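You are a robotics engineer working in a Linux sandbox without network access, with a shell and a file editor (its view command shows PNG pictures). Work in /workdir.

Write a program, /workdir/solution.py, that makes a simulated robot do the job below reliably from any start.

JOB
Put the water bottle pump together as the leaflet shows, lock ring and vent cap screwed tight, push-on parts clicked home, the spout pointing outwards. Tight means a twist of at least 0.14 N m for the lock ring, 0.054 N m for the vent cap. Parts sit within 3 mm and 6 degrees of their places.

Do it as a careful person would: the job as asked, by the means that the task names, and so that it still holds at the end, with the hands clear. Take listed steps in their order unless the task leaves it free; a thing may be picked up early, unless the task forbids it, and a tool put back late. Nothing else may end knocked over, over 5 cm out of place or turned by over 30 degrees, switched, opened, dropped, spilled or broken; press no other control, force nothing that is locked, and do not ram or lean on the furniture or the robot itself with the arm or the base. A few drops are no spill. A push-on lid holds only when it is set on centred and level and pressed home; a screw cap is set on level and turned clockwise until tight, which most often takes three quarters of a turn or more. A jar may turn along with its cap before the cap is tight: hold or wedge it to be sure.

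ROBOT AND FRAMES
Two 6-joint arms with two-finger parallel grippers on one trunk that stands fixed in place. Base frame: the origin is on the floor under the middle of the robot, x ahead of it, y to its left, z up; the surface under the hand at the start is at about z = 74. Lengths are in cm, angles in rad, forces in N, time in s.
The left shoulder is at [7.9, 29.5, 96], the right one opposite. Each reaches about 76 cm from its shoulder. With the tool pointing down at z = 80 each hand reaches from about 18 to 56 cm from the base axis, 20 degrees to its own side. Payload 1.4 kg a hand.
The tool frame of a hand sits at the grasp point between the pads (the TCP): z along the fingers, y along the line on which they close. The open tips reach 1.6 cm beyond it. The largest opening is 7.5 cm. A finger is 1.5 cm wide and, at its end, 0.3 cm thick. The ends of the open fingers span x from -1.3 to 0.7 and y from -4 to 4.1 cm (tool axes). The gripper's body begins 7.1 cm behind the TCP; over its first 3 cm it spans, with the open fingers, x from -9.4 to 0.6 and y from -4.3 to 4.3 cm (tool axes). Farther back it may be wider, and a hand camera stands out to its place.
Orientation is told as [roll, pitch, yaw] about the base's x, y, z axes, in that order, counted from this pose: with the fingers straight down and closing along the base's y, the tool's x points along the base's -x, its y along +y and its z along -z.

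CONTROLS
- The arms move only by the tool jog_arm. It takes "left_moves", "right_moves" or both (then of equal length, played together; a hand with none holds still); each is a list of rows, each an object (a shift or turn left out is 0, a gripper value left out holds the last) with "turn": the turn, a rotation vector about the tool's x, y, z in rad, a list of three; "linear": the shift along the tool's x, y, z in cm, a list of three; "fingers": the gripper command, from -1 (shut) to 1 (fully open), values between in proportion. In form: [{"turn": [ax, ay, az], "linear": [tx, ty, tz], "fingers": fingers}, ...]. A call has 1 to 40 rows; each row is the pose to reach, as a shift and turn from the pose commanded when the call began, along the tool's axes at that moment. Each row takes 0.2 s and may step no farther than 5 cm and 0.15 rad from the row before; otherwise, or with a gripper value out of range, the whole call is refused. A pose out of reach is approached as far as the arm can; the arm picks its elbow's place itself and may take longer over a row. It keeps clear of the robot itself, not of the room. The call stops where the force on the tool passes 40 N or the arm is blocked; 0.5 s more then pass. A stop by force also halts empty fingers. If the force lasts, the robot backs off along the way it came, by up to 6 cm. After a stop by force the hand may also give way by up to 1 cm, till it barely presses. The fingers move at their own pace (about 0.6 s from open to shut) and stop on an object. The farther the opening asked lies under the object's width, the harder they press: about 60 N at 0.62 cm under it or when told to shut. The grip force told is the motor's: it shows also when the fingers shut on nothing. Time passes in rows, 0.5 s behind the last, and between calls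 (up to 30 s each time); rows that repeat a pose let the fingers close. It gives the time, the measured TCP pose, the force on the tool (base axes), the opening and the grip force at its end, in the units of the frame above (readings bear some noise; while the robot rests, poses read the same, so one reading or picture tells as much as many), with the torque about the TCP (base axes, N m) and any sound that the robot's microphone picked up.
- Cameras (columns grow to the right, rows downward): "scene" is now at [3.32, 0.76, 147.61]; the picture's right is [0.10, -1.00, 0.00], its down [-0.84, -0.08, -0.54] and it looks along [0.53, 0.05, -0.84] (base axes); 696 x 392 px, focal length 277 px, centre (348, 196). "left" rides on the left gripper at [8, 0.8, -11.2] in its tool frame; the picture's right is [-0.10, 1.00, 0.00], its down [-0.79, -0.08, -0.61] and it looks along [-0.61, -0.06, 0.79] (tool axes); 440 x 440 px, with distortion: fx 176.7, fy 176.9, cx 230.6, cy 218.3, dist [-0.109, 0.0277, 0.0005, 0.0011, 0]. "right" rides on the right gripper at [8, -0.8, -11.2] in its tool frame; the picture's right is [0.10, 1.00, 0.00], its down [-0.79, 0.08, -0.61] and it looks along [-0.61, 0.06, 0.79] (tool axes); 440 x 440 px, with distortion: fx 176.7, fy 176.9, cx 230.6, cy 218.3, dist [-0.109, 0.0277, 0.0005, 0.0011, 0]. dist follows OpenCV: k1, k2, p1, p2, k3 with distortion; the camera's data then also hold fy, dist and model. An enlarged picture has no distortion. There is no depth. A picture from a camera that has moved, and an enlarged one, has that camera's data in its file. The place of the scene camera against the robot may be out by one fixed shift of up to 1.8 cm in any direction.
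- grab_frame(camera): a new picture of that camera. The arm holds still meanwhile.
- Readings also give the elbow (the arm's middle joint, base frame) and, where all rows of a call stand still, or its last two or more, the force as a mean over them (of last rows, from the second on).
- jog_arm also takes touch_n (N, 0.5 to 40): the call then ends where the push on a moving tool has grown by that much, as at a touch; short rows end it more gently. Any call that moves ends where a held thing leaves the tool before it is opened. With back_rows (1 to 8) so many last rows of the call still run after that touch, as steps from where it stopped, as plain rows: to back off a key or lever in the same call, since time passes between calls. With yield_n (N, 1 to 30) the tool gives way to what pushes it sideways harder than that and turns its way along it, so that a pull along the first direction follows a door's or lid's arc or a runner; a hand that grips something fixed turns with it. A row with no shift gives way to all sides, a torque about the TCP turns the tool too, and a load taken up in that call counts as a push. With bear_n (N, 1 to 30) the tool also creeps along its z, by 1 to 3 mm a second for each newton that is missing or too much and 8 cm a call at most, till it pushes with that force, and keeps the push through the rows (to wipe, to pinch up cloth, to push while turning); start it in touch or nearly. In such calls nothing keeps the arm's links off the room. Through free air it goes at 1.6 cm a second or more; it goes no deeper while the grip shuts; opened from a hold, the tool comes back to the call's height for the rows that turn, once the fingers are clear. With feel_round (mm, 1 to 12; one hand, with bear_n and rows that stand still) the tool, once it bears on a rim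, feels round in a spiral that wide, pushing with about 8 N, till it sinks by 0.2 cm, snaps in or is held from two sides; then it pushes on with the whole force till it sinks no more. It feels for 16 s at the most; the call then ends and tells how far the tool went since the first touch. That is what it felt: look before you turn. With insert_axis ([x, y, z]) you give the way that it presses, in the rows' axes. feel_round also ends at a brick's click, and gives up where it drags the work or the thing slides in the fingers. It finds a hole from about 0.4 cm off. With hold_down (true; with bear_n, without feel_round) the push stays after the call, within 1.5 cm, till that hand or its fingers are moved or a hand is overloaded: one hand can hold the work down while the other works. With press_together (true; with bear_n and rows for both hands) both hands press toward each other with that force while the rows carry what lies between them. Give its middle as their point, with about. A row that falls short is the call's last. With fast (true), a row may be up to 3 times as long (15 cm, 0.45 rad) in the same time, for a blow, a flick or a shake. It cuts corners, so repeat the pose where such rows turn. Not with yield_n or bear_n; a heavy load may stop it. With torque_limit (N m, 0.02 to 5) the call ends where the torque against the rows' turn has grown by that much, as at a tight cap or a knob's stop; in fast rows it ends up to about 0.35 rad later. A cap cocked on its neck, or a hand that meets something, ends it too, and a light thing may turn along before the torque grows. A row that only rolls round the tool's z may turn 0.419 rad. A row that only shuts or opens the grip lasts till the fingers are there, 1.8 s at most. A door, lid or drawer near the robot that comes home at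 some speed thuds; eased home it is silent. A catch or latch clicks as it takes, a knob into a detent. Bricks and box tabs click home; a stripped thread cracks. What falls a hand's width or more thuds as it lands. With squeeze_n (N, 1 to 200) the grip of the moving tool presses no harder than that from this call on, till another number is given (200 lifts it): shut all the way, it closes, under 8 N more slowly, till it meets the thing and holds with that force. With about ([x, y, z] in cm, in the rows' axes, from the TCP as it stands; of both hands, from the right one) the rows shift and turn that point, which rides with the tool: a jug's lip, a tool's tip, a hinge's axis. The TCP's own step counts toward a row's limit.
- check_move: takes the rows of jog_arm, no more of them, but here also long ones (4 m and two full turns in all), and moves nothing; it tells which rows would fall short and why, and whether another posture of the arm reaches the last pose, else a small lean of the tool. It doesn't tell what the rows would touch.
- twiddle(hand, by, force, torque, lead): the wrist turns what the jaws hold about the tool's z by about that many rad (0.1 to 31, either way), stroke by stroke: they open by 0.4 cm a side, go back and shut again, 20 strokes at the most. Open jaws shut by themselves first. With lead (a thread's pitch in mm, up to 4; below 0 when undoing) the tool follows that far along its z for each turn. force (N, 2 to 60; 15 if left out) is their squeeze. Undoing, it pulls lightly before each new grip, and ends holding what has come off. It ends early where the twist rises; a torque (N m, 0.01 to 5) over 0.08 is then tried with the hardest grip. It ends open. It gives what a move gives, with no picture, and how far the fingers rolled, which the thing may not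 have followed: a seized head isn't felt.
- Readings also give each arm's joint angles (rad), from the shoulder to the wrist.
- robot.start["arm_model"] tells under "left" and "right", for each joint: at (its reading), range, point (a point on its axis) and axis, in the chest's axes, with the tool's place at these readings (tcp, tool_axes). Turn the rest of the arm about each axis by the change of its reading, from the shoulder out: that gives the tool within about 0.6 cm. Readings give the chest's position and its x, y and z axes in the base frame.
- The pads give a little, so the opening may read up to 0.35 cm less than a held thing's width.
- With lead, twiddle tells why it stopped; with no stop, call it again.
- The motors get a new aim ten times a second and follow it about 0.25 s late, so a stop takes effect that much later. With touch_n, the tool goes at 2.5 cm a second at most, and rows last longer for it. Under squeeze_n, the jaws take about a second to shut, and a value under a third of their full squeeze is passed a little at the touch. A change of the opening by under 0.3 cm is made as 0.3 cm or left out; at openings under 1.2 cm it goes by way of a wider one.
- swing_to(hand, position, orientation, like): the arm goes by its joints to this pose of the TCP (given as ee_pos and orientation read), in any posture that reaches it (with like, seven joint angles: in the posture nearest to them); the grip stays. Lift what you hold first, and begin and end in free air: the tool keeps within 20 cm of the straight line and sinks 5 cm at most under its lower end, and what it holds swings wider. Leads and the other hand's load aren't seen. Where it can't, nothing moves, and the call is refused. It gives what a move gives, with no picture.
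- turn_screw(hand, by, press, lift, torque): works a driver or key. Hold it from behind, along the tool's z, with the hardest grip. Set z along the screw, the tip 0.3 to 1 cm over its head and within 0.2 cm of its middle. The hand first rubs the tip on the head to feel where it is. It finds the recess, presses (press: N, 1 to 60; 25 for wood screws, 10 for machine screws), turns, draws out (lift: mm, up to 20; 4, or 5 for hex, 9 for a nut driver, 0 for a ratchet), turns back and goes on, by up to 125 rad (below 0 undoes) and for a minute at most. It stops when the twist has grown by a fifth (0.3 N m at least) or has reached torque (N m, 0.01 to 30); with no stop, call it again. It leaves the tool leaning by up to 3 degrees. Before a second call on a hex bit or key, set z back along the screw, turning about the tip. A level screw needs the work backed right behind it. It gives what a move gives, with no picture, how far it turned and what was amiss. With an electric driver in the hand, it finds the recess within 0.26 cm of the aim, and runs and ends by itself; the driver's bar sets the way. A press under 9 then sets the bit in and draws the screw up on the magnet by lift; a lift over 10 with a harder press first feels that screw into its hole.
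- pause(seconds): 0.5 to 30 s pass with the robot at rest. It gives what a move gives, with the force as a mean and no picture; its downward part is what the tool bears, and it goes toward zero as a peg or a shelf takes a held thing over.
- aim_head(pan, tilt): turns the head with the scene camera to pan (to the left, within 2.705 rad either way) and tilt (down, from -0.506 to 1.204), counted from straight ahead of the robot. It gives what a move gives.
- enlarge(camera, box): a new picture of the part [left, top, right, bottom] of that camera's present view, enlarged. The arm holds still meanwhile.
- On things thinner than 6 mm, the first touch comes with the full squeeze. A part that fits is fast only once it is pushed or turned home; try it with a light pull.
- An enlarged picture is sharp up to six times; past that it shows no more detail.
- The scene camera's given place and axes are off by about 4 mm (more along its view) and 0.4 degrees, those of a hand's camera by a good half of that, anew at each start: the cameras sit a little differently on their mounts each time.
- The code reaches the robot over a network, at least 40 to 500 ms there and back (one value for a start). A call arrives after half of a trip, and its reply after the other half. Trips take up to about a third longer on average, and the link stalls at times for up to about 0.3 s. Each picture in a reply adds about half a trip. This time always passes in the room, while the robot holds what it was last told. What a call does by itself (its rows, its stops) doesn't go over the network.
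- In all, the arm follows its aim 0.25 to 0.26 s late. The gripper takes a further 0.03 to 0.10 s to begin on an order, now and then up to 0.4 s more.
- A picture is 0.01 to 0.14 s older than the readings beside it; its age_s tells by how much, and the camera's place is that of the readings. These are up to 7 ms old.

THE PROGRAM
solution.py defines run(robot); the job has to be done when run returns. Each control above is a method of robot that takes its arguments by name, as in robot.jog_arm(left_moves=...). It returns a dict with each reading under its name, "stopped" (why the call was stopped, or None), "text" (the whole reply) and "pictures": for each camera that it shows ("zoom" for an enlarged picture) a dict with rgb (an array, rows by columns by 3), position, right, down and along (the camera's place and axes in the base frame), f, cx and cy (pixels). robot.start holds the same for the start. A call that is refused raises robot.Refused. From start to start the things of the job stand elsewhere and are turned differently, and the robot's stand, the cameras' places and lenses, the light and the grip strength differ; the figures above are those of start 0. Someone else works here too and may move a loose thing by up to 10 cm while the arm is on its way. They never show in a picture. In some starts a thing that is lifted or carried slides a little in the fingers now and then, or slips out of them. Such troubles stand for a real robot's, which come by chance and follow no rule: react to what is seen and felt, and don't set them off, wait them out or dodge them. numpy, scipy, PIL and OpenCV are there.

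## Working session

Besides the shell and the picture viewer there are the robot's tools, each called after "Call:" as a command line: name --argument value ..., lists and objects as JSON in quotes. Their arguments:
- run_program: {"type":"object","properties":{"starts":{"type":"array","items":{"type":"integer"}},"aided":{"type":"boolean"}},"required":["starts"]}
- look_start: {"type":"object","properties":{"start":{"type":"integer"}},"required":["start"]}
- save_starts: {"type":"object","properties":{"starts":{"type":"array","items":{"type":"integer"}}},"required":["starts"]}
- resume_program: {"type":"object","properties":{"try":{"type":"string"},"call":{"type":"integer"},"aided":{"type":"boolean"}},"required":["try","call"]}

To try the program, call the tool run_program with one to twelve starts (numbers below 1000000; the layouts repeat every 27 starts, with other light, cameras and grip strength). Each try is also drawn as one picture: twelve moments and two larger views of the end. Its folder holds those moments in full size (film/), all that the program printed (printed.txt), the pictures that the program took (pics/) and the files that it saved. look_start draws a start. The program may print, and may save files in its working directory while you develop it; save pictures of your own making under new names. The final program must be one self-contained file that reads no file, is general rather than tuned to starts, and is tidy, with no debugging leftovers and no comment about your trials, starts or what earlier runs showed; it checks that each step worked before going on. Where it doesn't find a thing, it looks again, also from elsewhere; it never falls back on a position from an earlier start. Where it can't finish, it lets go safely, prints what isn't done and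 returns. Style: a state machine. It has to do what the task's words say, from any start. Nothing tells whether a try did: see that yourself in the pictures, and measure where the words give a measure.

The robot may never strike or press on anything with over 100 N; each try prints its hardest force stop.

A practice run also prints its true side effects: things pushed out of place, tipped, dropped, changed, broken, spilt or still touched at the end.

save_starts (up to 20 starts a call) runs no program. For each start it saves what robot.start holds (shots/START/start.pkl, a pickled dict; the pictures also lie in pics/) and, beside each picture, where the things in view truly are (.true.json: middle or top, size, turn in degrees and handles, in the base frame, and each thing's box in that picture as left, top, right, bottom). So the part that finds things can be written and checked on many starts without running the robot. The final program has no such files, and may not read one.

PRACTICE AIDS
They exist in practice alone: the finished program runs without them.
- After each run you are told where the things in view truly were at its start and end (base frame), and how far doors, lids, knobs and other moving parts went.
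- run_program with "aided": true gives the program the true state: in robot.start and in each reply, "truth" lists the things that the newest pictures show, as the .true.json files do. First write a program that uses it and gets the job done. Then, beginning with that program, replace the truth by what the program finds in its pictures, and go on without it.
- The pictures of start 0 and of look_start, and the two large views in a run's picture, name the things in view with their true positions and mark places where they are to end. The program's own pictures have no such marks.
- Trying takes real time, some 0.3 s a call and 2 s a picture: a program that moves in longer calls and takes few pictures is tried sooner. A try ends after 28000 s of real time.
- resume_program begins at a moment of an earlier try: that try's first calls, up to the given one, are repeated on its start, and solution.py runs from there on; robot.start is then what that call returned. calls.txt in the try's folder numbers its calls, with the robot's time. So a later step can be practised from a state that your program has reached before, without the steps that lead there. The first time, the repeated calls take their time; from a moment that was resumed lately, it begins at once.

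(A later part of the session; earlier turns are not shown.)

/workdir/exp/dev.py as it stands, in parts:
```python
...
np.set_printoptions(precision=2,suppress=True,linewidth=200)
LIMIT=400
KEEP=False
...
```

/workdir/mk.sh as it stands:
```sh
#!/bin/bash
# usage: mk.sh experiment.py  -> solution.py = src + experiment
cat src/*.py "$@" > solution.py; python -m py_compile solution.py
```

```bash
cd /workdir && cat src/j_hands.py src/k_bench.py
```

```text
# ---------------------------------------------------------------- taking and putting

class Lost(Setback):
    """A part isn't where it was believed to be."""

    def __init__(self, part):
        super().__init__(f"the {part.kind.name} is not where it was")
        self.part = part


class Hands:
    """The two arms' everyday skills."""

    def __init__(self, robot):
        self.link, self.belief = Link(robot), Belief()
        self.arms = [Arm(self.link, side, self.belief) for side in ("left", "right")]
        clearest_first = (SEAL, DISH, BALL, CAGE, RING, CAP, TOP, SPOUT, BELLOWS, BODY, PIPE)
        self.parts = {kind: Part(kind, self.belief) for kind in clearest_first}
        self.body, self.dish = self.parts[BODY], self.parts[DISH]
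        self.ball_in_dish()
        self.sight = Sight(self.link, self.belief, list(self.parts.values()))
        self.chance, self.whim = np.random.default_rng(0), 0.0      # after setbacks, other grasps get their turn

    def ball_in_dish(self):
        self.parts[BALL].attach(pose(DISH_FLOOR * EZ), self.dish, variance([0.03] * 3, [0.01] * 3))
        self.dish.fitted = [self.parts[BALL]]

    def partner(self, arm):
        return self.arms[arm is self.arms[0]]

    def room(self, arm, leave_out=(), alone=False):
        partner = self.partner(arm)
        return Room(self.sight, arm, leave_out, partner.beads(partner.home if alone else None))

    def travel(self, arm, goal, width=None):
        """Goes to these joint angles by a clear way."""
        if goal is None:
            raise Setback(f"out of the {arm.side} arm's reach")
        arm.find_aim()
        carried = None if arm.load is None else apply(arm.load.local, arm.load.skin())
        arm.follow(self.room(arm).route(goal, max(arm.width, width or 0), carried), width)
        self.check_load(arm)

    def park(self, arm):
        if abs(arm.q - arm.home).max() > 0.1:
            self.travel(arm, arm.home)

    def check_load(self, arm):
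        part = arm.load
        if part is not None and arm.width < 0.6 * arm.held_width:
            arm.load = None
            part.forget()
            raise Lost(part)

    def viewpoint(self, arm, point, turn, lean, distance):
        """Joints from which the hand's camera sees the point just ahead of the fingers; None if there are none."""
        R = tool_axes(azimuth(point - arm.chain.points[0]) + turn, lean)
        lens = arm.mount[:3, 3]
        q = arm.joints_for(pose(point - R @ (lens + distance * unit(np.array([3.5, 0, 1.5]) - lens)), R), 0.1)
        return q if q is not None and self.room(arm).clearance(q) > 3.5 else None

    def calibrate(self, arm):
        """Learns the arm's errors by looking at the parts from a few sides."""
        self.park(self.partner(arm))
        loose = [p for p in self.parts.values() if p.loose]
        lens_known, seen = False, 0
        for spot, turn, lean in (((40, 12), 0, 0.15), ((44, 0), 1.2, 0.1), ((40, 28), -1.2, 0.1), ((58, 8), 0, 0.6),
                                 ((34, 0), -0.7, 0.0), ((48, 20), 0.5, 0.4)):
            spot = np.array([spot[0], arm.sign * spot[1], TABLE])
            for part in sorted(loose, key=lambda p: norm(p.middle - spot) - 2 * p.kind.across):
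                q = self.viewpoint(arm, part.middle, turn, lean, 25.0)
                if q is not None:
                    self.travel(arm, q, OPENING)
                    if not lens_known:
                        arm.wood = self.sight.table.wood(self.sight.zoom(arm))
                        lens_known = self.sight.calibrate_lens(arm)
                    view = self.sight.zoom(arm, part.middle, 10.0)
                    for near in sorted(loose, key=lambda p: norm(p.middle - part.middle))[:4]:
                        if view.inside(view.project(near.middle), 25):
                            seen += self.sight.measure(view, near, least=0.6)
                    break
            if seen >= 9:
                break
        return lens_known and seen >= 3

    def choose_grasp(self, part, cost):
        """The grasp with the most room and the least cost, and what cost made of it; cost gives None for a useless one."""
        options = []
        for arm in self.arms:
            room = self.room(arm, [part, part.parent or part], alone=True)
            for grasp in grasps(arm, part):
                clear = standing(room, grasp, part.pose @ grasp.tool)
                if clear is not None:
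                    q = arm.joints_for(part.pose @ grasp.tool)
                    options.append((2 * grasp.slant + 0.25 * abs(q[5]) - clear + self.whim * self.chance.random(), grasp))
        best = (np.inf, None, None)
        for own, grasp in sorted(options, key=lambda option: option[0]):
            if own < best[0]:
                more = cost(grasp)
                if more is not None and own + more[0] < best[0]:
                    best = (own + more[0], grasp, more[1])
        return best[1:]

    def reach(self, part, grasp):
        """Looks, goes down round the part, looks again and lands the open fingers."""
        arm, sign = grasp.arm, self.dish if part.parent is self.dish else part
        planned = part.pose
        self.travel(arm, arm.joints_for(grasp.above(planned @ grasp.tool), 0.03), grasp.opening)
        if not self.sight.look(arm, sign, reach=1.5):
            raise Lost(sign)
        if norm(gap(part.pose, planned) * (1, 1, 1, 5, 5, 5)) > 2.5:
            raise Setback(f"the {part.kind.name} has moved")
        T = part.pose @ grasp.tool
        arm.slide_to(lifted(T, 1.4))
        arm.hover(T, apply(T, TIP * EZ), within=0.25, tilt=0.03)
        if not self.sight.look(arm, sign, least=0.4):
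            raise Lost(sign)
        T = part.pose @ grasp.tool
        arm.hover(T, apply(T, TIP * EZ), within=0.12, tilt=0.02)
        arm.descend(T, apply(T, TIP * EZ))

    def take(self, part, grasp):
        """Shuts the fingers on the part."""
        arm = grasp.arm
        self.reach(part, grasp)
        local = inv(arm.pose) @ part.pose
        arm.shut(part.kind.squeeze)
        if not grasp.width - 0.6 < arm.width < grasp.width + 0.35:
            arm.open(grasp.opening)
            raise Lost(part)
        if part.upright and part.kind.round:
            local[1, 3] = local[1, 2] * (local[2, 3] - 0.5) / local[2, 2]
        part.attach(local, arm, variance(0.1, 0.12, 0.12, 0.02, 0.03, 0.03))
        arm.load, arm.grasp, arm.held_width = part, grasp, arm.width
        if not part.upright:
            part.loosen(self.sight.freedom(part))

    def lift(self, arm, height):
        arm.slide_to(drawn_up(arm.pose, height))
        self.check_load(arm)

    def withdraw(self, arm):
        """Eases off, opens a hand that carries nothing, and takes it up over the things round it."""
        if arm.strain.any():
            arm.relax()
        if arm.load is None and arm.grip_force > 2:
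            arm.open(arm.width + 1.5)
        T, columns = arm.pose, self.room(arm).columns
        lowest = apply(T, [TIP * EZ, *(apply(arm.load.local, arm.load.skin()) if arm.load else [])])[:, 2].min()
        near = np.linalg.norm(columns[:, :2] - T[:2, 3], axis=1) < columns[:, 2] + 5
        height = max(columns[near, 3].max(initial=0) + 1.5, TABLE + 4) - lowest
        while height > 0.5 and arm.line(drawn_up(T, height)) is None:
            height -= 1
        if height > 0.5:
            self.lift(arm, height)

    def pick(self, part, grasp):
        self.park(self.partner(grasp.arm))
        self.take(part, grasp)
        self.withdraw(grasp.arm)

    def release(self, arm, by):
        arm.open(arm.width + by)
        arm.load = None

    def put_down(self, arm, place):
        """Sets what the hand holds on the table with this pose."""
        part, grasp = arm.load, arm.grasp
        self.travel(arm, arm.joints_for(grasp.above(place @ grasp.tool), 0.03))
        self.sight.look(arm, part)
        T = lifted(place, -0.05) @ inv(part.local)
        arm.slide_to(lifted(T, 1.4))
        arm.hover(T, place[:3, 3], within=0.3, tilt=0.025, turn=0.05)
        arm.descend(T, place[:3, 3])
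        self.check_load(arm)
        self.release(arm, 1.8)
        part.rest(set_down(part.kind, part.pose))
        if part.kind is BALL and self.dish.known and norm((part.middle - self.dish.middle)[:2]) < 2:
            self.ball_in_dish()
        self.lift(arm, grasp.rise)

    def view(self, arms, point, distance):
        """Takes one of these arms to where its camera sees the point, and returns it; None if none gets there."""
        for lean in (0.1, 0.4, 0.7):
            for arm in sorted(arms, key=lambda arm: norm(arm.chain.points[0] - point)):
                for turn in self.whim * self.chance.uniform(-0.4, 0.4) + np.array([0, 0.6, -0.6]):
                    q = self.viewpoint(arm, point, turn, lean, distance)
                    if q is not None:
                        self.travel(arm, q, OPENING)
                        return arm
        return None

    def seek(self, part):
        """Searches for a part with the hands' cameras: on the pump, in the dish and all over the table."""
        homes = [(self.dish, pose(DISH_FLOOR * EZ))] * (part.kind is BALL) + [(self.body, part.kind.seat)]
        for parent, at in homes if part.kind in STEPS else []:
            arm = self.view(self.arms, parent.middle, 25.0) if parent.known else None
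            if arm is not None:
                self.sight.look(arm, parent)
                part.attach(at, parent, variance(0.5, 0.5, 0.3 + part.kind.entry / 2, 0.12, 0.12, 0.2))
                seen = self.sight.look(arm, part, least=0.55)
                self.park(arm)
                if seen:
                    if parent is self.dish:
                        self.ball_in_dish()
                    return True
                part.forget()
        for arm in self.arms:
            for x, y in ((38, 8), (38, 32), (60, 32), (60, 8)):
                if not part.known and self.view([arm], np.array([x, arm.sign * y, TABLE]), 34.0):
                    self.sight.search(part, self.sight.zoom(arm), [])
            self.park(arm)
        return part.known


# ---------------------------------------------------------------- arranging things
# The pump is light. For screwing, and for work on one of its arms, the other hand holds it by an arm.

RING_LEAN = -0.4        # the hand that turns the lock ring leans away from the holding one


class Bench(Hands):
    """Decides where things are put, and gets a part into the hand that fits it."""

    def free_spots(self, part):
        """Places on the table, each with its distance from the nearest other thing, edge or wall."""
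        table = self.sight.table
        spots = np.array([(x, y, TABLE) for x in np.arange(22, 62, 2.0) for y in np.arange(-40, 41, 2.0)])
        columns = self.room(self.arms[0], [part]).columns
        clear = (cdist(spots[:, :2], columns[:, :2]) - columns[:, 2]).min(1, initial=20.0)
        return spots, np.min([clear, table.inside(spots) - 1, table.from_walls(spots) - 3], axis=0)

    def staging(self, part, taker):
        """Free places (cost, spot), the best first, from which that arm can take the part easily."""
        spots, clear = self.free_spots(part)
        clear -= part.kind.radius
        reach = np.linalg.norm((spots - taker.chain.points[0])[:, :2], axis=1)
        pump = 20.0 if part is self.body or not self.body.known else np.linalg.norm(spots - self.body.middle, axis=1)
        cost = np.maximum(abs(reach - 37) - 5, 0) / 4 + np.maximum(5 - clear, 0) + np.maximum(19 - pump, 0) / 3
        usable = np.flatnonzero((clear > 1.5) & (reach > 25) & (reach < 49) & (pump > 9))
        return [(cost[i], spots[i]) for i in usable[np.argsort(cost[usable])]]

    def placing(self, grasp, part, places):
        """The cost and pose of the best place (cost, spot, turn or None) at which the grasp can set the part down."""
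        arm, T = grasp.arm, set_down(part.kind, grasp.rest)
        room, best, tried = self.room(arm, [part, self.dish if part.kind is BALL else part], True), (np.inf, None), 0
        for cost, spot, given in places:
            if cost >= best[0] or tried > 12:
                break
            ahead = azimuth(spot - arm.chain.points[0]) - tool_yaw(T @ grasp.tool)
            for turn in [ahead + t for t in (0, 0.6, -0.6, 1.2, -1.2)] if given is None else [given]:
                R = rot(turn * EZ)
                place = pose(spot + R @ (T[:3, 3] - (*apply(T, part.kind.middle)[:2], TABLE)), R @ T[:3, :3])
                if arm.joints_for(grasp.above(place @ grasp.tool), 0.08) is not None:
                    tried += 1
                    clear = standing(room, grasp, place @ grasp.tool)
                    if clear is not None and cost + 2.5 - clear < best[0]:
                        best = (cost + 2.5 - clear, place)
        return None if best[1] is None else best

    def move(self, part, places):
        """Carries a part to one of these places. Tells if there was a way."""
        grasp, place = self.choose_grasp(part, lambda grasp: self.placing(grasp, part, places))
        if grasp is not None:
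            self.pick(part, grasp)
            self.put_down(grasp.arm, place)
        return grasp is not None

    def put_away(self, arm):
        """Sets down what the hand holds, where it came from if that is still free."""
        part, grasp = arm.load, arm.grasp
        origin = apply(grasp.rest, part.kind.middle)
        origin[2] = TABLE + (min(grasp.rest[2, 3] - TABLE, DISH_FLOOR) if part.kind is BALL else 0)
        found = self.placing(grasp, part, [(-3, origin, 0.0)] + [(*place, None) for place in self.staging(part, arm)])
        if found is None:
            raise Setback(f"nowhere to put the {part.kind.name}")
        self.put_down(arm, found[1])

    # ------------------------------------------------------------ where the pump has to stand

    def room_then(self, arm, kind):
        """The arm's room by the time that this kind of part is fitted."""
        return self.room(arm, [self.parts[k] for k in (BODY, *STEPS[:STEPS.index(kind) + 1])], alone=True)

    def holding(self, helper, kind, at):
        """The grasp by which the helper holds the pump, standing at that pose, for work on this kind of part."""
        T = tip_at(4.6 * kind.brace * EX, tool_axes(np.pi * (kind.brace > 0), 0.76))
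        return Grasp(helper, self.body, at, at @ T, 1.76 if kind.brace > 0 else CAP.width)

    def work_room(self, worker, kind, at, screwing=False):
        """The worker's room with the pump at that pose; None if it has to be held and can't be."""
        room = self.room_then(worker, kind)
        if kind.brace and (screwing or kind is not RING):
            grasp = self.holding(self.partner(worker), kind, at)
            q = grasp.arm.joints_for(at @ grasp.tool)
            if q is None:
                return None
            room.other = grasp.arm.beads(q, grasp.opening)
        return room

    def approaches(self, room, kind, tool, at, spare=0.0):
        """The cost and the part's seated pose for each way in which the arm, holding it so, can fit it."""
        for turn in np.arange(24) * np.pi / 12 if kind.round else [0]:
            place = kind.seat @ pose(R=rot(turn * EZ))
            if kind.allows(tool_yaw(place @ tool)):
                down, up = (room.arm.joints_for(lifted(at @ place, h) @ tool, 0.1 + spare) for h in (0, kind.entry + 4.5))
                if down is not None and up is not None:
                    clear = min(2.5, *(room.clearance(q, kind.width + 1.5) for q in (down, up)))
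                    if clear > 0.5 + 5 * spare:
                        yield 2.5 - clear + 0.5 * abs(down[5]) + 3 * abs(down[4] - np.pi / 2), place

    def turning(self, worker, kind, at):
        """The worker's grasp in the middle of a stroke on the ring or cap, its lean and the strokes' yaws."""
        room, lean = self.work_room(worker, kind, at, screwing=True), RING_LEAN if kind is RING else kind.lean
        centre, yaw = apply(at @ kind.seat, (kind.hold - TIP) * EZ), azimuth(-at[:3, 0])
        yaws = [] if room is None else sweep(room, centre, lean, yaw, 0.55, min(kind.width + 1.8, OPENING))
        T = tip_at(centre + kind.thread * EZ, tool_axes(np.mean(yaws) if len(yaws) else yaw, lean))
        return Grasp(worker, self.body, at, T, kind.width), lean, yaws

    def can_work(self, worker, kind, at, spare=0.0):
        """Whether that arm can do this step with the pump standing at that pose."""
        if kind.brace:
            grasp, around = self.holding(self.partner(worker), kind, at), self.room_then(self.partner(worker), kind)
            around.columns[:, 2] += 8 * spare
            if standing(around, grasp, at @ grasp.tool, spare) is None:
                return False
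        if kind.thread:
            grasp, _, yaws = self.turning(worker, kind, at)
            if len(yaws) < 6 + 25 * spare or worker.joints_for(grasp.above(at @ grasp.tool), 0.05 + spare) is None:
                return False
        return any(self.approaches(self.work_room(worker, kind, at), kind, from_above(kind), at, spare))

    def stations(self, kinds, spare):
        """Places (cost, spot, turn) for the pump at which one arm can do all these steps."""
        spots, clear = self.free_spots(self.body)
        options, found, now = [], [], azimuth(self.body.pose[:3, 0])
        brace = sum(kind.brace for kind in kinds)
        for worker in self.arms:
            own, other = ((spots - arm.chain.points[0])[:, :2] for arm in (worker, self.partner(worker)))
            near, far = np.linalg.norm(own, axis=1), np.linalg.norm(other, axis=1)
            cost = np.maximum(11 - clear, 0) / 2 + np.maximum(abs(near - 38) - 4, 0) / 3
            cost += np.maximum(abs(far - 50) - 6, 0) / 3 if brace else np.maximum(far - 44, 0) / 10
            for i in np.flatnonzero((clear > 4.5) & (near > 25) & (near < 50) & (far < 68 if brace else True)):
                yaw = azimuth(other[i]) + np.pi * (brace > 0)
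                options += [(cost[i] + abs(t), worker, spots[i], yaw + t)
                            for t in (np.arange(-1.2, 1.3, 0.3) if brace else [now - yaw])]
        columns = self.room(self.arms[0], [self.body]).columns
        for cost, worker, spot, yaw in sorted(options, key=lambda option: option[0])[:2500]:
            at = pose(spot, rot(yaw * EZ))
            ends = apply(at, [OUTLET * EX, VENT * EX]) if brace else [spot]
            if (cdist(np.array(ends)[:, :2], columns[:, :2]) - columns[:, 2]).min(initial=9) > (2.5 if brace else 7.5):
                if all(self.can_work(worker, kind, at, spare) for kind in kinds[::-1]):
                    found.append((cost, apply(at, BODY.middle * (1, 1, 0)), yaw - now if brace else None))
            if len(found) >= 30:
                break
        return found

    def station(self, kind):
        """The arms that can do this step. If there is none, it moves the pump instead, for the steps to come too."""
        ahead = STEPS[STEPS.index(kind):STEPS.index(CAP) + 1] or STEPS[STEPS.index(kind):]
        needed = 2 if kind is BELLOWS else 1        # the pump isn't carried while the bellows is loose
        workers = [arm for arm in self.arms if all(self.can_work(arm, k, self.body.pose) for k in ahead[:needed])]
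        if workers:
            return workers
        halfway = []
        for count, spare in [(n, 0.1) for n in range(len(ahead), needed - 1, -1)] + [(needed, 0.04)]:
            places = self.stations(ahead[:count], spare)
            if places and self.move(self.body, places):
                return []
            halfway += [(cost, spot, wrap(turn) * share) for cost, spot, turn in places[:8] if turn is not None
                        for share in (0.5, 0.5 - np.pi / max(abs(wrap(turn)), 1))]
        nearer = [(cost, spot, None) for arm in self.arms for cost, spot in self.staging(self.body, arm)
                  if norm(spot - self.body.middle) > 8]
        if not any(self.move(self.body, sorted(way, key=lambda place: place[0])) for way in (halfway, nearer)):
            raise Setback("no place for the pump")
        return []

    # ------------------------------------------------------------ bringing a part

    def meeting(self, giver, part, tool):
        """The cost, the part's upright pose in the air and the taker's grasp for handing the part over."""
        kind, taker, best = part.kind, self.partner(giver), (np.inf, None, None)
        if tool[0 if kind is SPOUT else 2, 0] > -0.7:       # the giver's fingers must widen away from the taker's
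            return None
        hand = from_above(kind) if kind is SPOUT else from_above(kind, azimuth(tool[:3, 2]))
        own, rooms = [giver.chain.points[0], taker.chain.points[0]], [self.room(a, [part], True) for a in (giver, taker)]
        for z, x, y in [(z, x, y) for z in (84, 88, 91) for x in (36, 42, 31) for y in (6, 13, 0)]:
            spot = np.array([x, taker.sign * y, z])
            for lead in (0, 0.35, -0.35, 0.7, -0.7):
                T = pose(spot, rot((azimuth(spot - own[0]) + lead - azimuth(tool[:3, 2])) * EZ))
                grasp = Grasp(taker, part, pose(TABLE * EZ), pose(TABLE * EZ) @ hand, kind.width)
                q, back = (giver.joints_for(T @ tool @ pose(-d * EZ), 0.15) for d in (0, 5))
                if q is not None and back is not None:
                    clear = min(rooms[0].clearance(j, 4.0, apply(inv(tool), kind.skin)) for j in (q, back))
                    if clear > 2 and standing(rooms[1], grasp, T @ hand, 0.06) is not None:
                        cost = (z - 84) / 5 + abs(lead) + 0.5 * abs(taker.joints_for(T @ hand)[5])
                        best = min(best, (cost, T, grasp), key=lambda b: b[0])
            if best[0] < 1.2 + (z - 84) / 5:
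                break
        return None if best[1] is None else (best[0], best[1:])

    def hand_over(self, giver):
        """Turns what the hand holds upright, and lets the other hand take it from above."""
        part = giver.load
        self.sight.look(giver, part)
        plan = self.meeting(giver, part, inv(part.local))
        if plan is None:
            raise Setback(f"the {part.kind.name} can't be handed over as it is held")
        T, grasp = plan[1]
        self.travel(giver, giver.joints_for(T @ inv(part.local)))
        if not self.sight.look(giver, part) | self.sight.look(self.sight.head, part):
            raise Setback(f"the {part.kind.name} can't be seen in the hand")
        self.take(part, grasp)
        self.release(giver, 1.6)
        giver.slide_to(giver.pose @ pose(-5 * EZ))
        self.check_load(grasp.arm)
        self.park(giver)

    def bring(self, part, workers):
        """Gets the part into the hand of one of these arms, which it returns, or else brings it nearer."""
        kind, at = part.kind, self.body.pose
        rooms = {arm: self.work_room(arm, kind, at) for arm in (self.arms if kind is BALL else workers)}

        def fitting(grasp):
            if grasp.arm in rooms and grasp.slant < (1.0 if kind is BALL else 0.25):
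                return min(self.approaches(rooms[grasp.arm], kind, grasp.tool, at), key=lambda a: a[0], default=None)
            return None

        def passing(grasp):
            return self.meeting(grasp.arm, part, grasp.tool) if self.partner(grasp.arm) in workers else None

        grasp, _ = self.choose_grasp(part, fitting if part.upright else passing)
        if grasp is not None:
            self.pick(part, grasp)
            if grasp.rest[2, 2] > 0.9:
                return grasp.arm
            self.hand_over(grasp.arm)
            return self.partner(grasp.arm)
        places = []
        for arm in workers if part.upright else map(self.partner, workers):
            axis = azimuth(part.pose[:3, 0 if kind is SPOUT else 2]) + np.pi * (kind is SPOUT and part.upright)
            for cost, spot in self.staging(part, arm)[:60]:
                ahead = azimuth(spot - arm.chain.points[0])
                places += [(cost, spot, None)] if kind.round and part.upright else [
                    (cost + abs(t) / 2, spot, ahead + t - axis) for t in (0, 0.7, -0.7, 1.3, -1.3)]
        if not self.move(part, sorted(places, key=lambda place: place[0])):
            raise Setback(f"no way to bring the {kind.name}")
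        return None
```

```bash
cd /workdir && cat src/l_fit.py src/m_job.py
```

```text
# ---------------------------------------------------------------- fitting parts

PUSH_ON = (CAGE, PIPE, SPOUT, TOP)
PUSHES = (16, 24, 30, 34)               # N
TIGHT = {RING: 0.14, CAP: 0.054}        # N m
THREAD_TURN = 6 * np.pi
SLIPPING_GRIP = 23                      # N; the pads slip on a tight ring or cap before its thread suffers


class Fitter(Bench):
    """Sets parts on the pump, pushes them home and screws them tight."""

    holder = None

    def look_at_both(self, camera, part):
        seen = self.sight.look(camera, self.body, least=0.45)
        return self.sight.look(camera, part, least=0.45) and seen

    def inspect(self, arm, part):
        """Looks at a part on the pump from where the hand is, and with the hand clear. Tells if it was seen."""
        seen = False
        if norm(arm.pose[:3, 3] - part.middle) < 8:
            seen = self.look_at_both(arm, part)
            self.withdraw(arm)
        elif self.view([arm], part.middle, 22.0) is None:
            raise Setback(f"the {part.kind.name} can't be looked at")
        return self.look_at_both(arm, part) or seen

    def off_seat(self, part):
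        """How far the part is beside and above its seat, and how far it is tilted or turned."""
        T = inv(self.body.pose @ part.kind.seat) @ part.pose
        if part.kind is BALL:
            return norm(apply(T, BALL.middle)[:2]), (apply(T, BALL.middle) - BALL.middle)[2], 0.0
        return norm(T[:2, 3]), T[2, 3], angle_between(T[:3, 2], EZ) if part.kind.round else norm(rotvec(T[:3, :3]))

    # ------------------------------------------------------------ holding the pump

    def hold(self, helper, kind):
        """Stands the fingertips on the table, either side of one of the pump's arms, and grips that arm."""
        if self.holder is None:
            grasp = self.holding(helper, kind, self.body.pose)
            self.reach(self.body, grasp)
            self.holder, helper.grasp = helper, grasp
            helper.bear(apply(helper.pose, (FINGER_EDGE, 0, TIP)), 12)
            helper.shut(200)
            self.body.loosen(variance(0.2, 0.2, 0, 0, 0, 0.05))
            if abs(helper.width - grasp.width) > 0.4:
                raise Setback("the pump isn't held")

    def let_go(self):
        helper, self.holder = self.holder, None
        if helper is not None:
            helper.open(helper.grasp.opening)
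            helper.relax()
            self.body.loosen(variance(0.2, 0.2, 0, 0, 0, 0.04))
            self.lift(helper, helper.grasp.rise)

    # ------------------------------------------------------------ setting a part on

    def approach(self, arm):
        """Brings what the hand holds over its seat. Returns its seated pose in the body's frame."""
        part = arm.load
        room = self.work_room(arm, part.kind, self.body.pose)
        ways = room and list(self.approaches(room, part.kind, inv(part.local), self.body.pose))
        if not ways:
            raise Setback(f"the {part.kind.name} can't be fitted as it is held")
        place = min(ways, key=lambda way: way[0])[1]
        self.travel(arm, arm.joints_for(lifted(self.body.pose @ place, part.kind.entry + 4) @ inv(part.local), 0.03))
        return place

    def land(self, arm, target, below=0.0):
        """Lands the held part at the pose that target() gives from the latest pictures, and that much lower."""
        part, turn = arm.load, 0.05 if arm.load.kind.round else 0.015

        def look():
            if not self.sight.look(arm, self.body, least=0.45):
                raise Lost(self.body)
            self.check_load(arm)
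            if not self.sight.look(arm, part, least=0.45):
                raise Setback(f"the {part.kind.name} can't be seen in the hand")

        look()
        arm.slide_to(lifted(target(), 1.5) @ inv(part.local))
        for attempt in range(5):
            T = lifted(target(), -below / 2)
            if not arm.hover(T @ inv(part.local), T[:3, 3], 0.05 + 0.02 * attempt, 0.02, turn, HOVER + below / 60) and attempt:
                break
            look()
            if attempt == 0:
                self.look_at_both(self.sight.head, part)
        T = lifted(target(), -below)
        arm.descend(T @ inv(part.local), T[:3, 3])

    def lower(self, arm, place, height):
        """Sinks the held part, along the line of its seat, to this height over it."""
        part, T = arm.load, self.body.pose @ place
        for _ in range(4):
            depth = self.off_seat(part)[1] - height
            if depth > 0.1:
                middle = lifted(T, height + max(depth - 1.3, 0))
                arm.sink(middle @ inv(part.local), middle[:3, 3], min(depth, 1.3))

    def push(self, arm, point, forces=PUSHES):
        """Pushes down harder and harder, until something clicks home."""
        for force in forces:
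            if not self.link.clicked:
                arm.bear(point, force)
                arm.relax()

    def hook(self, arm, place):
        """Passes the lock ring's lip over the bellows, whose top it only just clears."""
        ring, bellows = arm.load, self.parts[BELLOWS]
        shift = -0.03 * unit((arm.chain.points[0] - bellows.middle) * (1, 1, 0))

        def target():
            return pose(apply(bellows.pose, 6.15 * EZ) + shift - 1.55 * EZ, (self.body.pose @ place)[:3, :3])

        for _ in range(5):
            self.land(arm, target, below=0.7)
            before = ring.local.copy()
            self.look_at_both(arm, ring)
            pivot = gap(ring.local, before)[3:]
            if (inv(bellows.pose) @ ring.pose)[2, 3] + 1.55 < 5.75 and norm(pivot) < 0.04:
                return
            arm.slide_to(lifted(arm.pose, 2))
        raise Setback("the lock ring catches on the bellows")

    def leave(self, arm):
        """Lets the part go where it is on the pump; all but the push-on parts then drop into place."""
        part = arm.load
        T, kind = part.pose, part.kind
        if kind not in PUSH_ON:
            T = lifted(self.body.pose @ kind.seat, kind.thread)
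        self.release(arm, 1.2)
        part.put(T, self.body, variance(0.12, 0.12, 0.4, 0.06, 0.06, 0.05))

    def set_on(self, arm):
        """Puts what the hand holds on the pump; a push-on part is pushed home."""
        part, self.link.clicked = arm.load, False
        kind, place = part.kind, self.approach(arm)
        if kind is RING:
            self.hook(arm, place)
            self.lower(arm, place, 1.4)
        else:
            if kind.brace:
                self.hold(self.partner(arm), kind)
            self.land(arm, lambda: lifted(self.body.pose @ place, kind.entry))
        if kind is BELLOWS:
            self.lower(arm, place, 0.0)
        if kind in (*PUSH_ON, CAP):
            self.lower(arm, place, kind.entry - 0.4)
        if kind in PUSH_ON:
            arm.shut(200)
            self.push(arm, part.pose[:3, 3])
        self.leave(arm)

    def press(self, arm, part):
        """Presses on the top of a part that stands proud, with the fingertips; those for the seal straddle the boss."""
        kind, at = part.kind, self.body.pose
        if kind.brace:
            self.hold(self.partner(arm), kind)
        top = (kind.bulk[kind.bulk[:, 0] == 0, 2].max() + max(self.off_seat(part)[1], 0)) * EZ
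        tool = tip_at(top, tool_axes(np.pi, kind.lean))
        ways = list(self.approaches(self.work_room(arm, kind, at) or self.room(arm), kind, tool, at))
        if not ways:
            raise Setback(f"the {kind.name} can't be reached")
        place = min(ways, key=lambda way: way[0] + self.whim * self.chance.random())[1]
        grasp = Grasp(arm, self.body, at, at @ place @ tool, 0.0)
        grasp.opening = 2.3 if kind is SEAL else 0.0
        self.reach(self.body, grasp)
        self.push(arm, apply(arm.pose, TIP * EZ), (24, 32, 36) if kind in PUSH_ON else (5,))
        part.attach(kind.seat, self.body, variance(0.12, 0.12, 0.4, 0.06, 0.06, 0.1))

    # ------------------------------------------------------------ screwing

    def stroke(self, arm, part, lean, yaws, grip):
        """Turns back with open fingers, grips the part if asked, turns clockwise and opens. Returns the twist."""
        centre, opening = part.pose[:3, 3] + (part.kind.hold - TIP) * EZ, min(part.kind.width + 1.5, OPENING)
        now = np.mean(yaws) + wrap(tool_yaw(arm.pose) - np.mean(yaws))
        arm.circle(centre, lean, np.linspace(now, yaws[0], 2 + int(abs(now - yaws[0]) / 0.1))[1:])
        if grip:
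            arm.shut(SLIPPING_GRIP)
            if abs(arm.width - part.kind.width) > 0.4:
                raise Setback(f"the fingers miss the {part.kind.name}")
        arm.circle(centre, lean, yaws, 3.0 * grip)
        twist = (arm.q - arm.aim)[5] * STIFFNESS[5] / 100
        arm.relax(opening)
        return twist

    def point_outwards(self, arm, spout):
        self.hold(self.partner(arm), SPOUT)
        self.reach(self.body, Grasp(arm, self.body, self.body.pose, spout.pose @ from_above(SPOUT), SPOUT.width))
        yaw = tool_yaw(arm.pose)
        self.stroke(arm, spout, SPOUT.lean, yaw + np.linspace(0, wrap(azimuth(-self.body.pose[:3, 0]) - yaw), 4), True)
        spout.attach(SPOUT.seat, self.body, variance(0.05, 0.05, 0.05, 0.02, 0.02, 0.15))

    def screw(self, arm, part):
        """Turns the ring or cap on until it stops, and the twist shows twice running that it is tight."""
        kind = part.kind
        if self.holder is None:
            self.park(arm)
            self.hold(self.partner(arm), kind)
        grasp, lean, yaws = self.turning(arm, kind, self.body.pose)
        if len(yaws) < 4:
            raise Setback(f"no room to turn the {kind.name}")
        self.reach(self.body, grasp)
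        twists, span = [self.stroke(arm, part, lean, yaws, grip=False)], np.ptp(yaws)
        for _ in range(4 + int(1.4 * THREAD_TURN / span)):
            twists.append(self.stroke(arm, part, lean, yaws, grip=True))
            if min(twists[-2:]) > min(np.median(twists), twists[0] + 0.04) + 1.8 * TIGHT[kind]:
                return
            part.local[2, 3] = max(part.local[2, 3] - kind.thread * span / THREAD_TURN, kind.seat[2, 3])
        raise Setback(f"the {kind.name} doesn't get tight")


# ---------------------------------------------------------------- the job

PATIENCE = 45       # states gone through for one part before giving up


class Job(Fitter):
    """The state machine: each state does one thing and returns the next state.

    wake -> survey -> fetch -> fit -> check [-> tighten -> check] -> advance -> survey ... -> finish
    A check that fails leads to mend, a setback anywhere to recover, and too many of them to give_up."""

    def __init__(self, robot):
        super().__init__(robot)
        self.troubles = (Setback, robot.Refused, ValueError)
        self.todo, self.uncalibrated = list(STEPS), list(self.arms)
        self.worker, self.tight, self.visits, self.mendings = None, False, 0, 0

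    @property
    def part(self):
        return self.parts[self.todo[0]]

    def work(self, state):
        while state is not None:
            self.visits += 1
            try:
                state = state() if self.visits <= PATIENCE else self.give_up()
            except self.troubles as trouble:
                print(f"{state.__name__}: {trouble}")
                self.whim = min(self.whim + 0.7, 3.0)
                state = self.recover

    def wake(self):
        """Clears the view, finds the parts and learns the arms' errors."""
        for arm in self.arms:
            arm.follow([arm.home], OPENING)
        self.sight.find()
        self.uncalibrated = [arm for arm in self.uncalibrated if not self.calibrate(arm)]
        return self.survey

    def survey(self):
        """Checks where things are, and searches for the pump and the next part if they have gone."""
        for arm in self.arms:
            self.park(arm)
        self.sight.find()
        for part in (self.body, self.dish if self.part.parent is self.dish else self.part):
            if not part.known and not self.seek(part):
                raise Setback(f"the {part.kind.name} is nowhere to be seen")
        if self.uncalibrated and self.whim > 0:
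            self.calibrate(self.uncalibrated.pop())
            return self.survey
        return self.fetch

    def fetch(self):
        """Gets the pump to a place where the step can be done, and the part into the hand that does it."""
        workers = self.station(self.part.kind)
        if workers and self.part.parent is self.body:
            self.worker = workers[0]
            return self.check
        self.worker = workers and self.bring(self.part, workers)
        return self.fit if self.worker else self.survey

    def fit(self):
        self.set_on(self.worker)
        return self.check

    def check(self):
        """Looks whether the part sits in its place."""
        part, kind = self.part, self.part.kind
        seen = self.inspect(self.worker, part)
        beside, above, tilt = self.off_seat(part)
        if kind in PUSH_ON and self.link.clicked:
            if kind is SPOUT and seen and tilt > 0.07:
                self.point_outwards(self.worker, part)
                return self.check
            return self.advance
        proud = kind.thread if not self.tight else 0.0
        if not seen or beside > 0.28 or tilt > 0.09 or not -0.4 < above < proud + 0.28:
            return self.mend
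        if kind.thread and not self.tight:
            return self.tighten
        return self.mend if kind in PUSH_ON and self.mendings < 2 else self.advance

    def tighten(self):
        self.screw(self.worker, self.part)
        self.tight = True
        self.part.loosen(variance(0, 0, 0.3, 0, 0, 0))
        return self.check

    def mend(self):
        """Presses a part that stands proud, and takes one that is out of place up again."""
        part, kind = self.part, self.part.kind
        beside, above, tilt = self.off_seat(part)
        self.mendings += 1
        if self.mendings % 4 == 0:
            part.forget()
            raise Lost(part)
        if kind is SEAL or (kind in (*PUSH_ON, BELLOWS) and beside < 0.3 and tilt < 0.09 and self.mendings % 4 < 3):
            self.press(self.worker, part)
            return self.check
        self.withdraw(self.worker)
        self.let_go()
        self.tight = False
        self.worker = self.bring(part, [self.worker])
        return self.fit if self.worker else self.survey

    def advance(self):
        """Counts the part as fitted, and clears the hands."""
        part = self.part
        if part.kind not in (BELLOWS, SPOUT):
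            part.attach(part.kind.seat, self.body, variance([0.03] * 3, [0.01] * 3))
        self.body.fitted.append(part)
        self.todo.pop(0)
        self.link.clicked, self.tight, self.visits, self.mendings, self.whim = False, False, 0, 0, 0.0
        self.withdraw(self.worker)
        self.park(self.worker)
        self.let_go()
        return self.survey if self.todo else self.finish

    def recover(self):
        """Gets both hands clear and empty."""
        if self.sight.table is None:
            return self.wake
        for arm in self.arms:
            part = arm.load
            if part is not None and part.upright and self.body.known and part is not self.body:
                beside, above, _ = self.off_seat(part)
                if beside < 0.5 and above < part.kind.entry - 0.3:
                    self.leave(arm)
        for arm in sorted(self.arms, key=lambda arm: -arm.pose[2, 3]):
            if arm is not self.holder:
                self.withdraw(arm)
        self.let_go()
        for arm in sorted(self.arms, key=lambda arm: arm.load is not None):
            if arm.load is not None:
                self.sight.find()
                self.put_away(arm)
            self.park(arm)
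        return self.survey if self.todo else self.finish

    def finish(self):
        for arm in self.arms:
            self.park(arm)
        print("The pump is put together.")

    def give_up(self):
        try:
            self.recover()
        except self.troubles as trouble:
            print(f"give_up: {trouble}")
        print("Not done: " + (", ".join(kind.name for kind in self.todo) or "clearing the hands"))


def run(robot):
    job = Job(robot)
    job.work(job.wake)
```

```bash
cd /workdir && cat src/h_sight.py
```

```text
# ---------------------------------------------------------------- seeing

class Head:
    """The scene camera."""

    side = "scene"

    def __init__(self, link, belief):
        link.call("aim_head", pan=0.0, tilt=1.03)
        self.lens = {k: v for k, v in link.call("grab_frame", camera="scene")["pictures"]["scene"].items() if k != "rgb"}
        self.errors, self.wood = np.zeros(6), np.zeros(3)
        belief.start(self, variance([1.0] * 3, [0.007] * 3))

    def believed(self, told=None):
        return nudged(camera_frame(self.lens) if told is None else told, self.errors)

    def terms(self, point):
        return [(self, lever(self.believed()[:3, 3], point))]

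    def correct(self, step):
        self.errors += step


def tints(rgb):
    """log(red / green), log(blue / green) and log brightness of each pixel."""
    logs = np.log(cv2.GaussianBlur(rgb.astype(np.float32), (0, 0), 0.6) + 8)
    return np.dstack([logs[..., 0] - logs[..., 1], logs[..., 2] - logs[..., 1], logs.max(2)])


def likeness(tint, kind):
    """How far tints go towards a kind's colour and beside it, as shares of that colour."""
    a, b = kind.colour / (kind.colour @ kind.colour)
    return tint[..., :2] @ (a, b), abs(tint[..., :2] @ (b, -a))


class Table:
    """The table top in a picture of the scene camera: its colour, its near edge and what stands tall on it."""

    CELL = 0.5
    TALL = 28.0
    CHEST = 21.0        # the robot's chest hides what is nearer

    def __init__(self, view, screens):
        x, y = np.meshgrid(np.arange(8, 100, self.CELL), np.arange(-80, 80, self.CELL), indexing="ij")
        self.cells = np.dstack([x, y, np.full_like(x, TABLE)])
        pixels = view.project(self.cells)
        coarse = hidden(screens, self.cells[::2, ::2].reshape(-1, 3), view.eye).reshape(x[::2, ::2].shape)
        covered = ndimage.binary_dilation(coarse, iterations=2).repeat(2, 0).repeat(2, 1)
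        seen = view.inside(pixels) & ~covered
        top = view.sample(tints(view.rgb), pixels)
        self.middle = self.cells[seen & (abs(x - 46) < 12) & (abs(y) < 36)]
        top -= self.wood(view)
        self.inward, self.edge = self.near_edge(top[..., 2], seen & (abs(y) < 50) & (x > self.CHEST))
        foreign = (np.hypot(top[..., 0], top[..., 1]) > 0.11) & seen & (self.inside(self.cells) > 6)
        foreign = ndimage.uniform_filter(foreign.astype(float), 5) > 0.5
        foreign = ndimage.binary_fill_holes(foreign)
        core = ndimage.distance_transform_edt(np.pad(foreign, 12, mode="edge"))[12:-12, 12:-12] * self.CELL > 5.5
        self.tall = foreign & (ndimage.distance_transform_edt(~core) * self.CELL < 8)
        self.small = foreign & ~self.tall & (top[..., 2] > -0.5)
        self.wall_distance = ndimage.distance_transform_edt(~self.tall) * self.CELL

    def wood(self, view):
        """The tint that the table top has in a picture."""
        pixels = view.project(self.middle[None, ::3])
        top = view.sample(tints(view.rgb), pixels)[view.inside(pixels)]
        return np.median(top[top[:, 2] >= np.percentile(top[:, 2], 30)], axis=0)

    def near_edge(self, light, seen):
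        """The innermost of the sharp straight steps from dark to light, as a direction and a distance."""
        slope = np.dstack(np.gradient(light))[seen]
        found = [(0.3, self.CHEST, 0.0)]
        for angle in np.radians(np.arange(-56, 57)):
            d = ((self.cells[seen] @ heading(angle) + 100) / self.CELL).astype(int)
            count = np.bincount(d)
            step = np.bincount(d, np.clip(slope @ heading(angle)[:2] / 0.12, -1, 1)) / np.maximum(count, 90)
            distance = (np.arange(len(step)) + 0.5) * self.CELL - 100
            step[distance > 40] = 0
            found += [(step[i], distance[i], angle) for i in np.flatnonzero(step == ndimage.maximum_filter1d(step, 7))]
        best, _, angle = max(found)
        return heading(angle), max(d for step, d, a in found if abs(a - angle) < 0.02 and step >= 0.6 * best)

    def inside(self, points):
        return np.asarray(points) @ self.inward - self.edge

    def from_walls(self, points):
        index = ((np.asarray(points)[..., :2] - self.cells[0, 0, :2]) / self.CELL).round().astype(int)
        index = np.clip(index, 0, np.array(self.tall.shape) - 1)
        return self.wall_distance[index[..., 0], index[..., 1]]

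    def account_for(self, view, parts):
        """Makes columns (x, y, radius, top) of the small things that are none of the parts."""
        outlines = [apply(part.pose, part.skin()) for part in parts]
        self.edge = min([self.edge] + [(p @ self.inward).min() - 1.5 for p in outlines])
        shadows = np.vstack([view.eye + (p - view.eye) * (TABLE - view.eye[2]) / (p[:, 2:] - view.eye[2])
                             for p in outlines])
        labels, count = ndimage.label(ndimage.binary_closing(self.small, iterations=2))
        self.strangers = np.zeros((0, 4))
        for i in range(count):
            cells = self.cells[labels == i + 1]
            centre = cells.mean(0)
            if len(cells) > 12 and np.linalg.norm(shadows - centre, axis=1).min() > 3.5:
                radius = min(np.linalg.norm(cells - centre, axis=1).max(), 8) + 0.5
                self.strangers = np.vstack([self.strangers, (*centre[:2], radius, TABLE + min(1.3 * radius, 8))])

    def spots(self, view, kind, raised):
        """Places on the table that have the colour of this kind of part, the likeliest first."""
        t = tints(view.rgb) - self.wood(view)
        along, across = likeness(t, kind)
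        white = norm(kind.colour) < 0.25
        match = (along > 0.55) & (along < 1.7) & (across < 0.42 * along) & (t[..., 2] > (-0.45 if white else -1.1))
        labels, _ = ndimage.label(ndimage.binary_closing(match, iterations=2) | match)
        found = []
        for i, box in enumerate(ndimage.find_objects(labels)):
            rows, columns = np.nonzero(labels[box] == i + 1)
            if not 4 <= len(rows) <= 4000:
                continue
            pixels = np.c_[columns + box[1].start, rows + box[0].start]
            place = view.on_plane(pixels.mean(0), TABLE + raised + min(kind.middle[2], kind.width / 2))
            if self.inside(place) < -10 or self.from_walls(place) == 0 or place[0] > 85 or abs(place[1]) > 65:
                continue
            size = 4 * np.sqrt(np.linalg.eigvalsh(np.cov(pixels.T)) + 0.3) * norm(place - view.eye) / view.f
            colour = np.median(t[pixels[:, 1], pixels[:, 0], :2], axis=0)
            miss = norm(np.log(size / (kind.across, 1.7 * kind.radius))) + norm(colour - kind.colour) / norm(kind.colour)
            found.append((miss, place))
        return [place for miss, place in sorted(found, key=lambda f: f[0]) if miss < 2]


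class Sight:
    """Takes pictures, fits parts to them and hands the results to the belief."""

    def __init__(self, link, belief, parts):
        self.link, self.belief, self.parts = link, belief, parts
        self.head = Head(link, belief)
        self.table = None

    def zoom(self, camera, point=None, radius=0.0):
        """An enlarged picture round a point; without one, the camera's whole view."""
        lens = camera.lens
        size = np.array([696, 392] if camera is self.head else [440, 440])
        centre, half = size / 2, size / 2
        if point is not None:
            c = apply(inv(camera.believed()), point)
            x = c[:2] / max(c[2], 1.0)
            k1, k2 = lens.get("dist", (0, 0))[:2]
            r2 = min(x @ x, 2.0)
            half = half * np.clip(radius / norm(c) * lens["f"] / half[1], 1 / 6, 1)
            centre = np.clip(x * (1 + k1 * r2 + k2 * r2 * r2) * lens["f"] + (lens["cx"], lens["cy"]), half, size - half)
        box = np.r_[centre - half, centre + half].round().astype(int).tolist()
        view = View(self.link.call("enlarge", camera=camera.side, box=box)["pictures"]["zoom"])
        view.camera, view.frame = camera, camera.believed(view.told)
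        return view

    def screens(self, camera, part=None):
        """What may hide the part from that camera."""
        screens = [screen for arm in self.link.arms for screen in arm.screens(arm is camera)]
        for other in self.parts if part else ():
            if other is not part and other.known and other not in part.fitted:
                if norm(other.middle - part.middle) < other.kind.radius + part.kind.radius + 5:
                    screens.append((other.kind.shape, other.pose))
        return screens

    def calibrate_lens(self, arm):
        """Finds how the camera sits on the hand, from the open fingertips. Tells if it saw them."""
        view = self.zoom(arm, apply(arm.pose, -0.3 * EZ), 5.0)
        view.frame = inv(arm.reading) @ view.told
        tips = [(FINGERTIPS, np.eye(4))]
        starts = [T for d in (-0.6, 0, 0.6) for T in slide(view, tips, pose(d * unit(view.eye)), 0.8, count=1)]
        fit = max((refine(view, tips, T, spread(0.3, 0.0005)) for T in starts), key=lambda f: f.score)
        if fit.score > 0.55:
            arm.mount_error = fit.T
        return fit.score > 0.55

    def hinges(self, part):
        """The lines (point, direction), in the hand's frame, about which a held part may swing or roll."""
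        by_tube = part.kind is SPOUT and part.parent.held_width < 1.4
        return [(EZ, EY)] + [(apply(part.local, TUBE), part.local[:3, 0])] * by_tube

    def freedom(self, part):
        """How far the part may have got, unseen, from where it was: a covariance in its parent's frame."""
        if part.parent is None:
            return variance(1.0, 1.0, 0, 0, 0, 0 if part.kind.round and part.upright else 0.15)
        if isinstance(part.parent, Arm):
            swings = [np.r_[cross(axis, part.local[:3, 3] - point), axis] for point, axis in self.hinges(part)]
            return variance(0.3, 0.05, 0.3, 0.03, 0.05, 0.05) + sum(0.04 * np.outer(s, s) for s in swings)
        return variance(0.15, 0.15, 0.5, 0.08, 0.08, 0.1)

    def fit(self, view, part, reach=0.0):
        """The best fit of the part within reach of where it is believed to be."""
        view.frame = view.camera.believed(view.told)
        T, shapes, screens = part.pose, part.shapes(), self.screens(view.camera, part)
        H = self.belief.rows(part, view.camera, T[:3, 3])
        known = H @ self.belief.cov @ H.T
        turn = twice(np.eye(3) if part.parent is None else part.parent.pose[:3, :3])
        prior = np.linalg.inv(2 * known + turn @ self.freedom(part) @ turn.T + variance([0.03] * 3, [0.006] * 3))
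        best = refine(view, shapes, T, prior, screens)
        reach, spin = max(reach, 3 * np.sqrt(np.trace(known[:3, :3]))), min(3 * np.sqrt(known[5, 5]), np.pi)
        if best.score < 0.72:
            starts = slide(view, shapes, T, reach + 0.5, screens)
            if part.parent is None:
                starts += [set_down(part.kind, start, view.eye) for start in starts]
            elif isinstance(part.parent, Arm) and best.score < 0.6:
                for point, axis in self.hinges(part):
                    pivot = part.parent.pose @ pose(point)
                    starts += [pivot @ pose(R=rot(sign * angle * axis)) @ inv(pivot) @ T
                               for angle in (0.13, 0.28, 0.45) for sign in (1, -1)]
            for start in starts:
                other = refine(view, shapes, start, prior, screens, expected=T)
                best = other if other.score > best.score + 0.04 and other.count > 0.6 * best.count else best
        if spin > 0.4 and not part.kind.round:
            starts = [nudged(best.T, a * np.eye(6)[5]) for a in np.arange(-spin, spin, 0.2)]
            rough = sorted((refine(view, shapes, S, prior, screens, (4, 2), T) for S in starts), key=lambda f: -f.score)
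            best = max(best, *(refine(view, shapes, f.T, prior, screens, (2, 1.3, 0.9), T) for f in rough[:4]),
                       key=lambda f: f.score)
        best.pull = (best.info + prior) @ gap(best.T, T)
        return best

    def tinted(self, view, part, T):
        """Whether the picture has the part's colour along its outline at pose T."""
        line = Outline(view, [(part.kind.shape, T)], self.screens(view.camera, part))
        beside = line.pixels[:, None] + np.array([-4, 4])[:, None] * line.across[:, None]
        along, across = likeness(view.sample(tints(view.rgb), beside) - view.camera.wood, part.kind)
        return ((along > 0.4) & (across < 0.6 * along)).any(1).mean() > 0.3

    def measure(self, view, part, reach=0.0, least=0.5):
        """Fits the part and takes the result in. Tells if the part was seen."""
        fit = self.fit(view, part, reach)
        if fit.score < least or fit.count < 25 or (isinstance(part.parent, Part) and not self.tinted(view, part, fit.T)):
            return False
        sight = part.middle - view.eye
        pixel = norm(sight) / view.f
        bias = variance([0.6 * pixel] * 3, [0.006 + 0.7 * pixel / part.kind.radius] * 3)
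        bias[:3, :3] += np.outer(sight, sight) * (0.002 + 0.4 * pixel / (part.kind.width / 2)) ** 2
        A = lever(part.middle, part.pose[:3, 3])
        damp = np.linalg.inv(np.eye(6) + fit.info @ A @ bias @ A.T)
        info, pull = damp @ fit.info, damp @ fit.pull
        H = self.belief.rows(part, view.camera, part.pose[:3, 3])
        surprise = pull @ np.linalg.solve(info + info @ H @ self.belief.cov @ H.T @ info + 1e-6 * np.eye(6), pull)
        if surprise > 25:
            part.loosen(self.freedom(part))
        self.belief.update(H, info, pull)
        return True

    def look(self, camera, part, reach=0.0, least=0.5):
        """One picture of one part."""
        points = apply(part.pose, part.skin())
        middle = (points.min(0) + points.max(0)) / 2
        view = self.zoom(camera, middle, np.linalg.norm(points - middle, axis=1).max() + 0.5 + reach)
        return self.measure(view, part, reach, least)

    def survey(self):
        view = self.zoom(self.head)
        self.table = Table(view, self.screens(self.head))
        self.head.wood = self.table.wood(view)
        return view

    def identify(self, view, part, place, screens):
        """The best fit of a part at rest near a place."""
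        view.frame = view.camera.believed(view.told)
        kind, shapes, best = part.kind, part.shapes(), Fit(None, 0.0, 0, None)
        H = self.belief.rows(Fixed, view.camera, place)
        doubt = H @ self.belief.cov @ H.T
        rests = [np.eye(4), *kind.lying]
        for rest in rests[::-1] if kind in (PIPE, SPOUT) else rests:
            level = abs(rest[2, 2]) > 0.97
            prior = np.linalg.inv(doubt + variance(2, 2, 0.03, [0.003 if level else 0.02] * 2, 0.3))
            tries = []
            for yaw in [0] if kind.round and level else np.arange(16) * np.pi / 8:
                T = pose(R=rot(yaw * EZ)) @ rest
                T[:3, 3] += np.r_[place[:2] - apply(T, kind.middle)[:2], TABLE]
                for start in slide(view, shapes, T, 2.0 + len(part.fitted) / 4, count=2 if kind.round and level else 1):
                    tries.append(refine(view, shapes, start, prior, blurs=(7, 3.5)))
            for rough in sorted(tries, key=lambda f: -f.score)[:4]:
                fit = refine(view, shapes, rough.T, prior, screens, blurs=(3, 1.5, 1, 0.9))
                best = fit if fit.score > best.score and fit.count > 30 else best
            if best.score > 0.68 and kind is not SPOUT:
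                break
        return best

    def close_up(self, camera, place, radius, views):
        """An enlarged picture that shows this place: one of the views, or a new one."""
        for view in views:
            if view.inside(view.project(place), radius / norm(place - view.eye) * view.f):
                return view
        views.append(self.zoom(camera, place, max(9.0, radius + 1)))
        return views[-1]

    def search(self, part, whole, views):
        """Looks for a part by its colours and its outline. Tells if it was found."""
        taken = [p for p in self.parts if p.local is not None and p.parent is None and p is not part]
        sought = [(part.kind, 0.0)] + [(p.kind, p.local[2, 3]) for p in part.fitted if p.kind in (BALL, RING)]
        spots = [place for kind, raised in sought[::-1] for place in self.table.spots(whole, kind, raised)
                 if all(norm((p.middle - place)[:2]) > p.kind.across / 2 + 0.3 for p in taken)]
        best, best_view = Fit(None, 0.52, 0, None), None
        for place in spots[:5]:
            view = self.close_up(whole.camera, place, part.kind.radius + 1.5 + len(part.fitted) / 2, views)
            fit = self.identify(view, part, place, self.screens(whole.camera))
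            best, best_view = (fit, view) if fit.score > best.score else (best, best_view)
            if best.score > 0.68:
                break
        if best_view is not None:
            part.rest(set_down(part.kind, best.T, best_view.eye), within=2.0)
            self.measure(best_view, part)
        return best_view is not None

    def find(self):
        """Checks with the scene camera where the loose parts are, and searches for those that aren't there."""
        whole, views = self.survey(), []
        loose = [p for p in self.parts if p.parent is None]
        for part in loose:
            if part.local is not None:
                points = apply(part.pose, part.skin())
                if hidden(self.screens(self.head, part), points, whole.eye).mean() < 0.4:
                    view = self.close_up(self.head, points.mean(0), np.ptp(points, axis=0).max() / 2 + 0.5, views)
                    if not self.measure(view, part, least=0.6):
                        part.local = None
        for part in loose:
            if part.local is None:
                self.search(part, whole, views)
        self.table.account_for(whole, [p for p in loose if p.local is not None])


class Fixed:
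    """Anything that is known without error."""

    @staticmethod
    def terms(point):
        return []


def set_down(kind, T, eye=None):
    """The resting pose on the table that is nearest to T, as seen from eye or from straight above."""
    eye = T[:3, 3] + EZ if eye is None else eye
    rest = max([np.eye(4), *kind.lying], key=lambda r: r[2, :3] @ T[2, :3])
    R = T[:3, :3] @ rest[:3, :3].T
    down = pose(R=rot(EZ * np.arctan2(R[1, 0] - R[0, 1], R[0, 0] + R[1, 1]))) @ rest
    d = T[:3, 3] - eye
    down[:3, 3] = eye + d * (TABLE + rest[2, 3] - eye[2]) / d[2]
    return down
```

```bash
cd /workdir && sed -i 's/^LIMIT=400/LIMIT=1800/' exp/dev.py && ./mk.sh exp/dev.py
```

```text
(no output)
```

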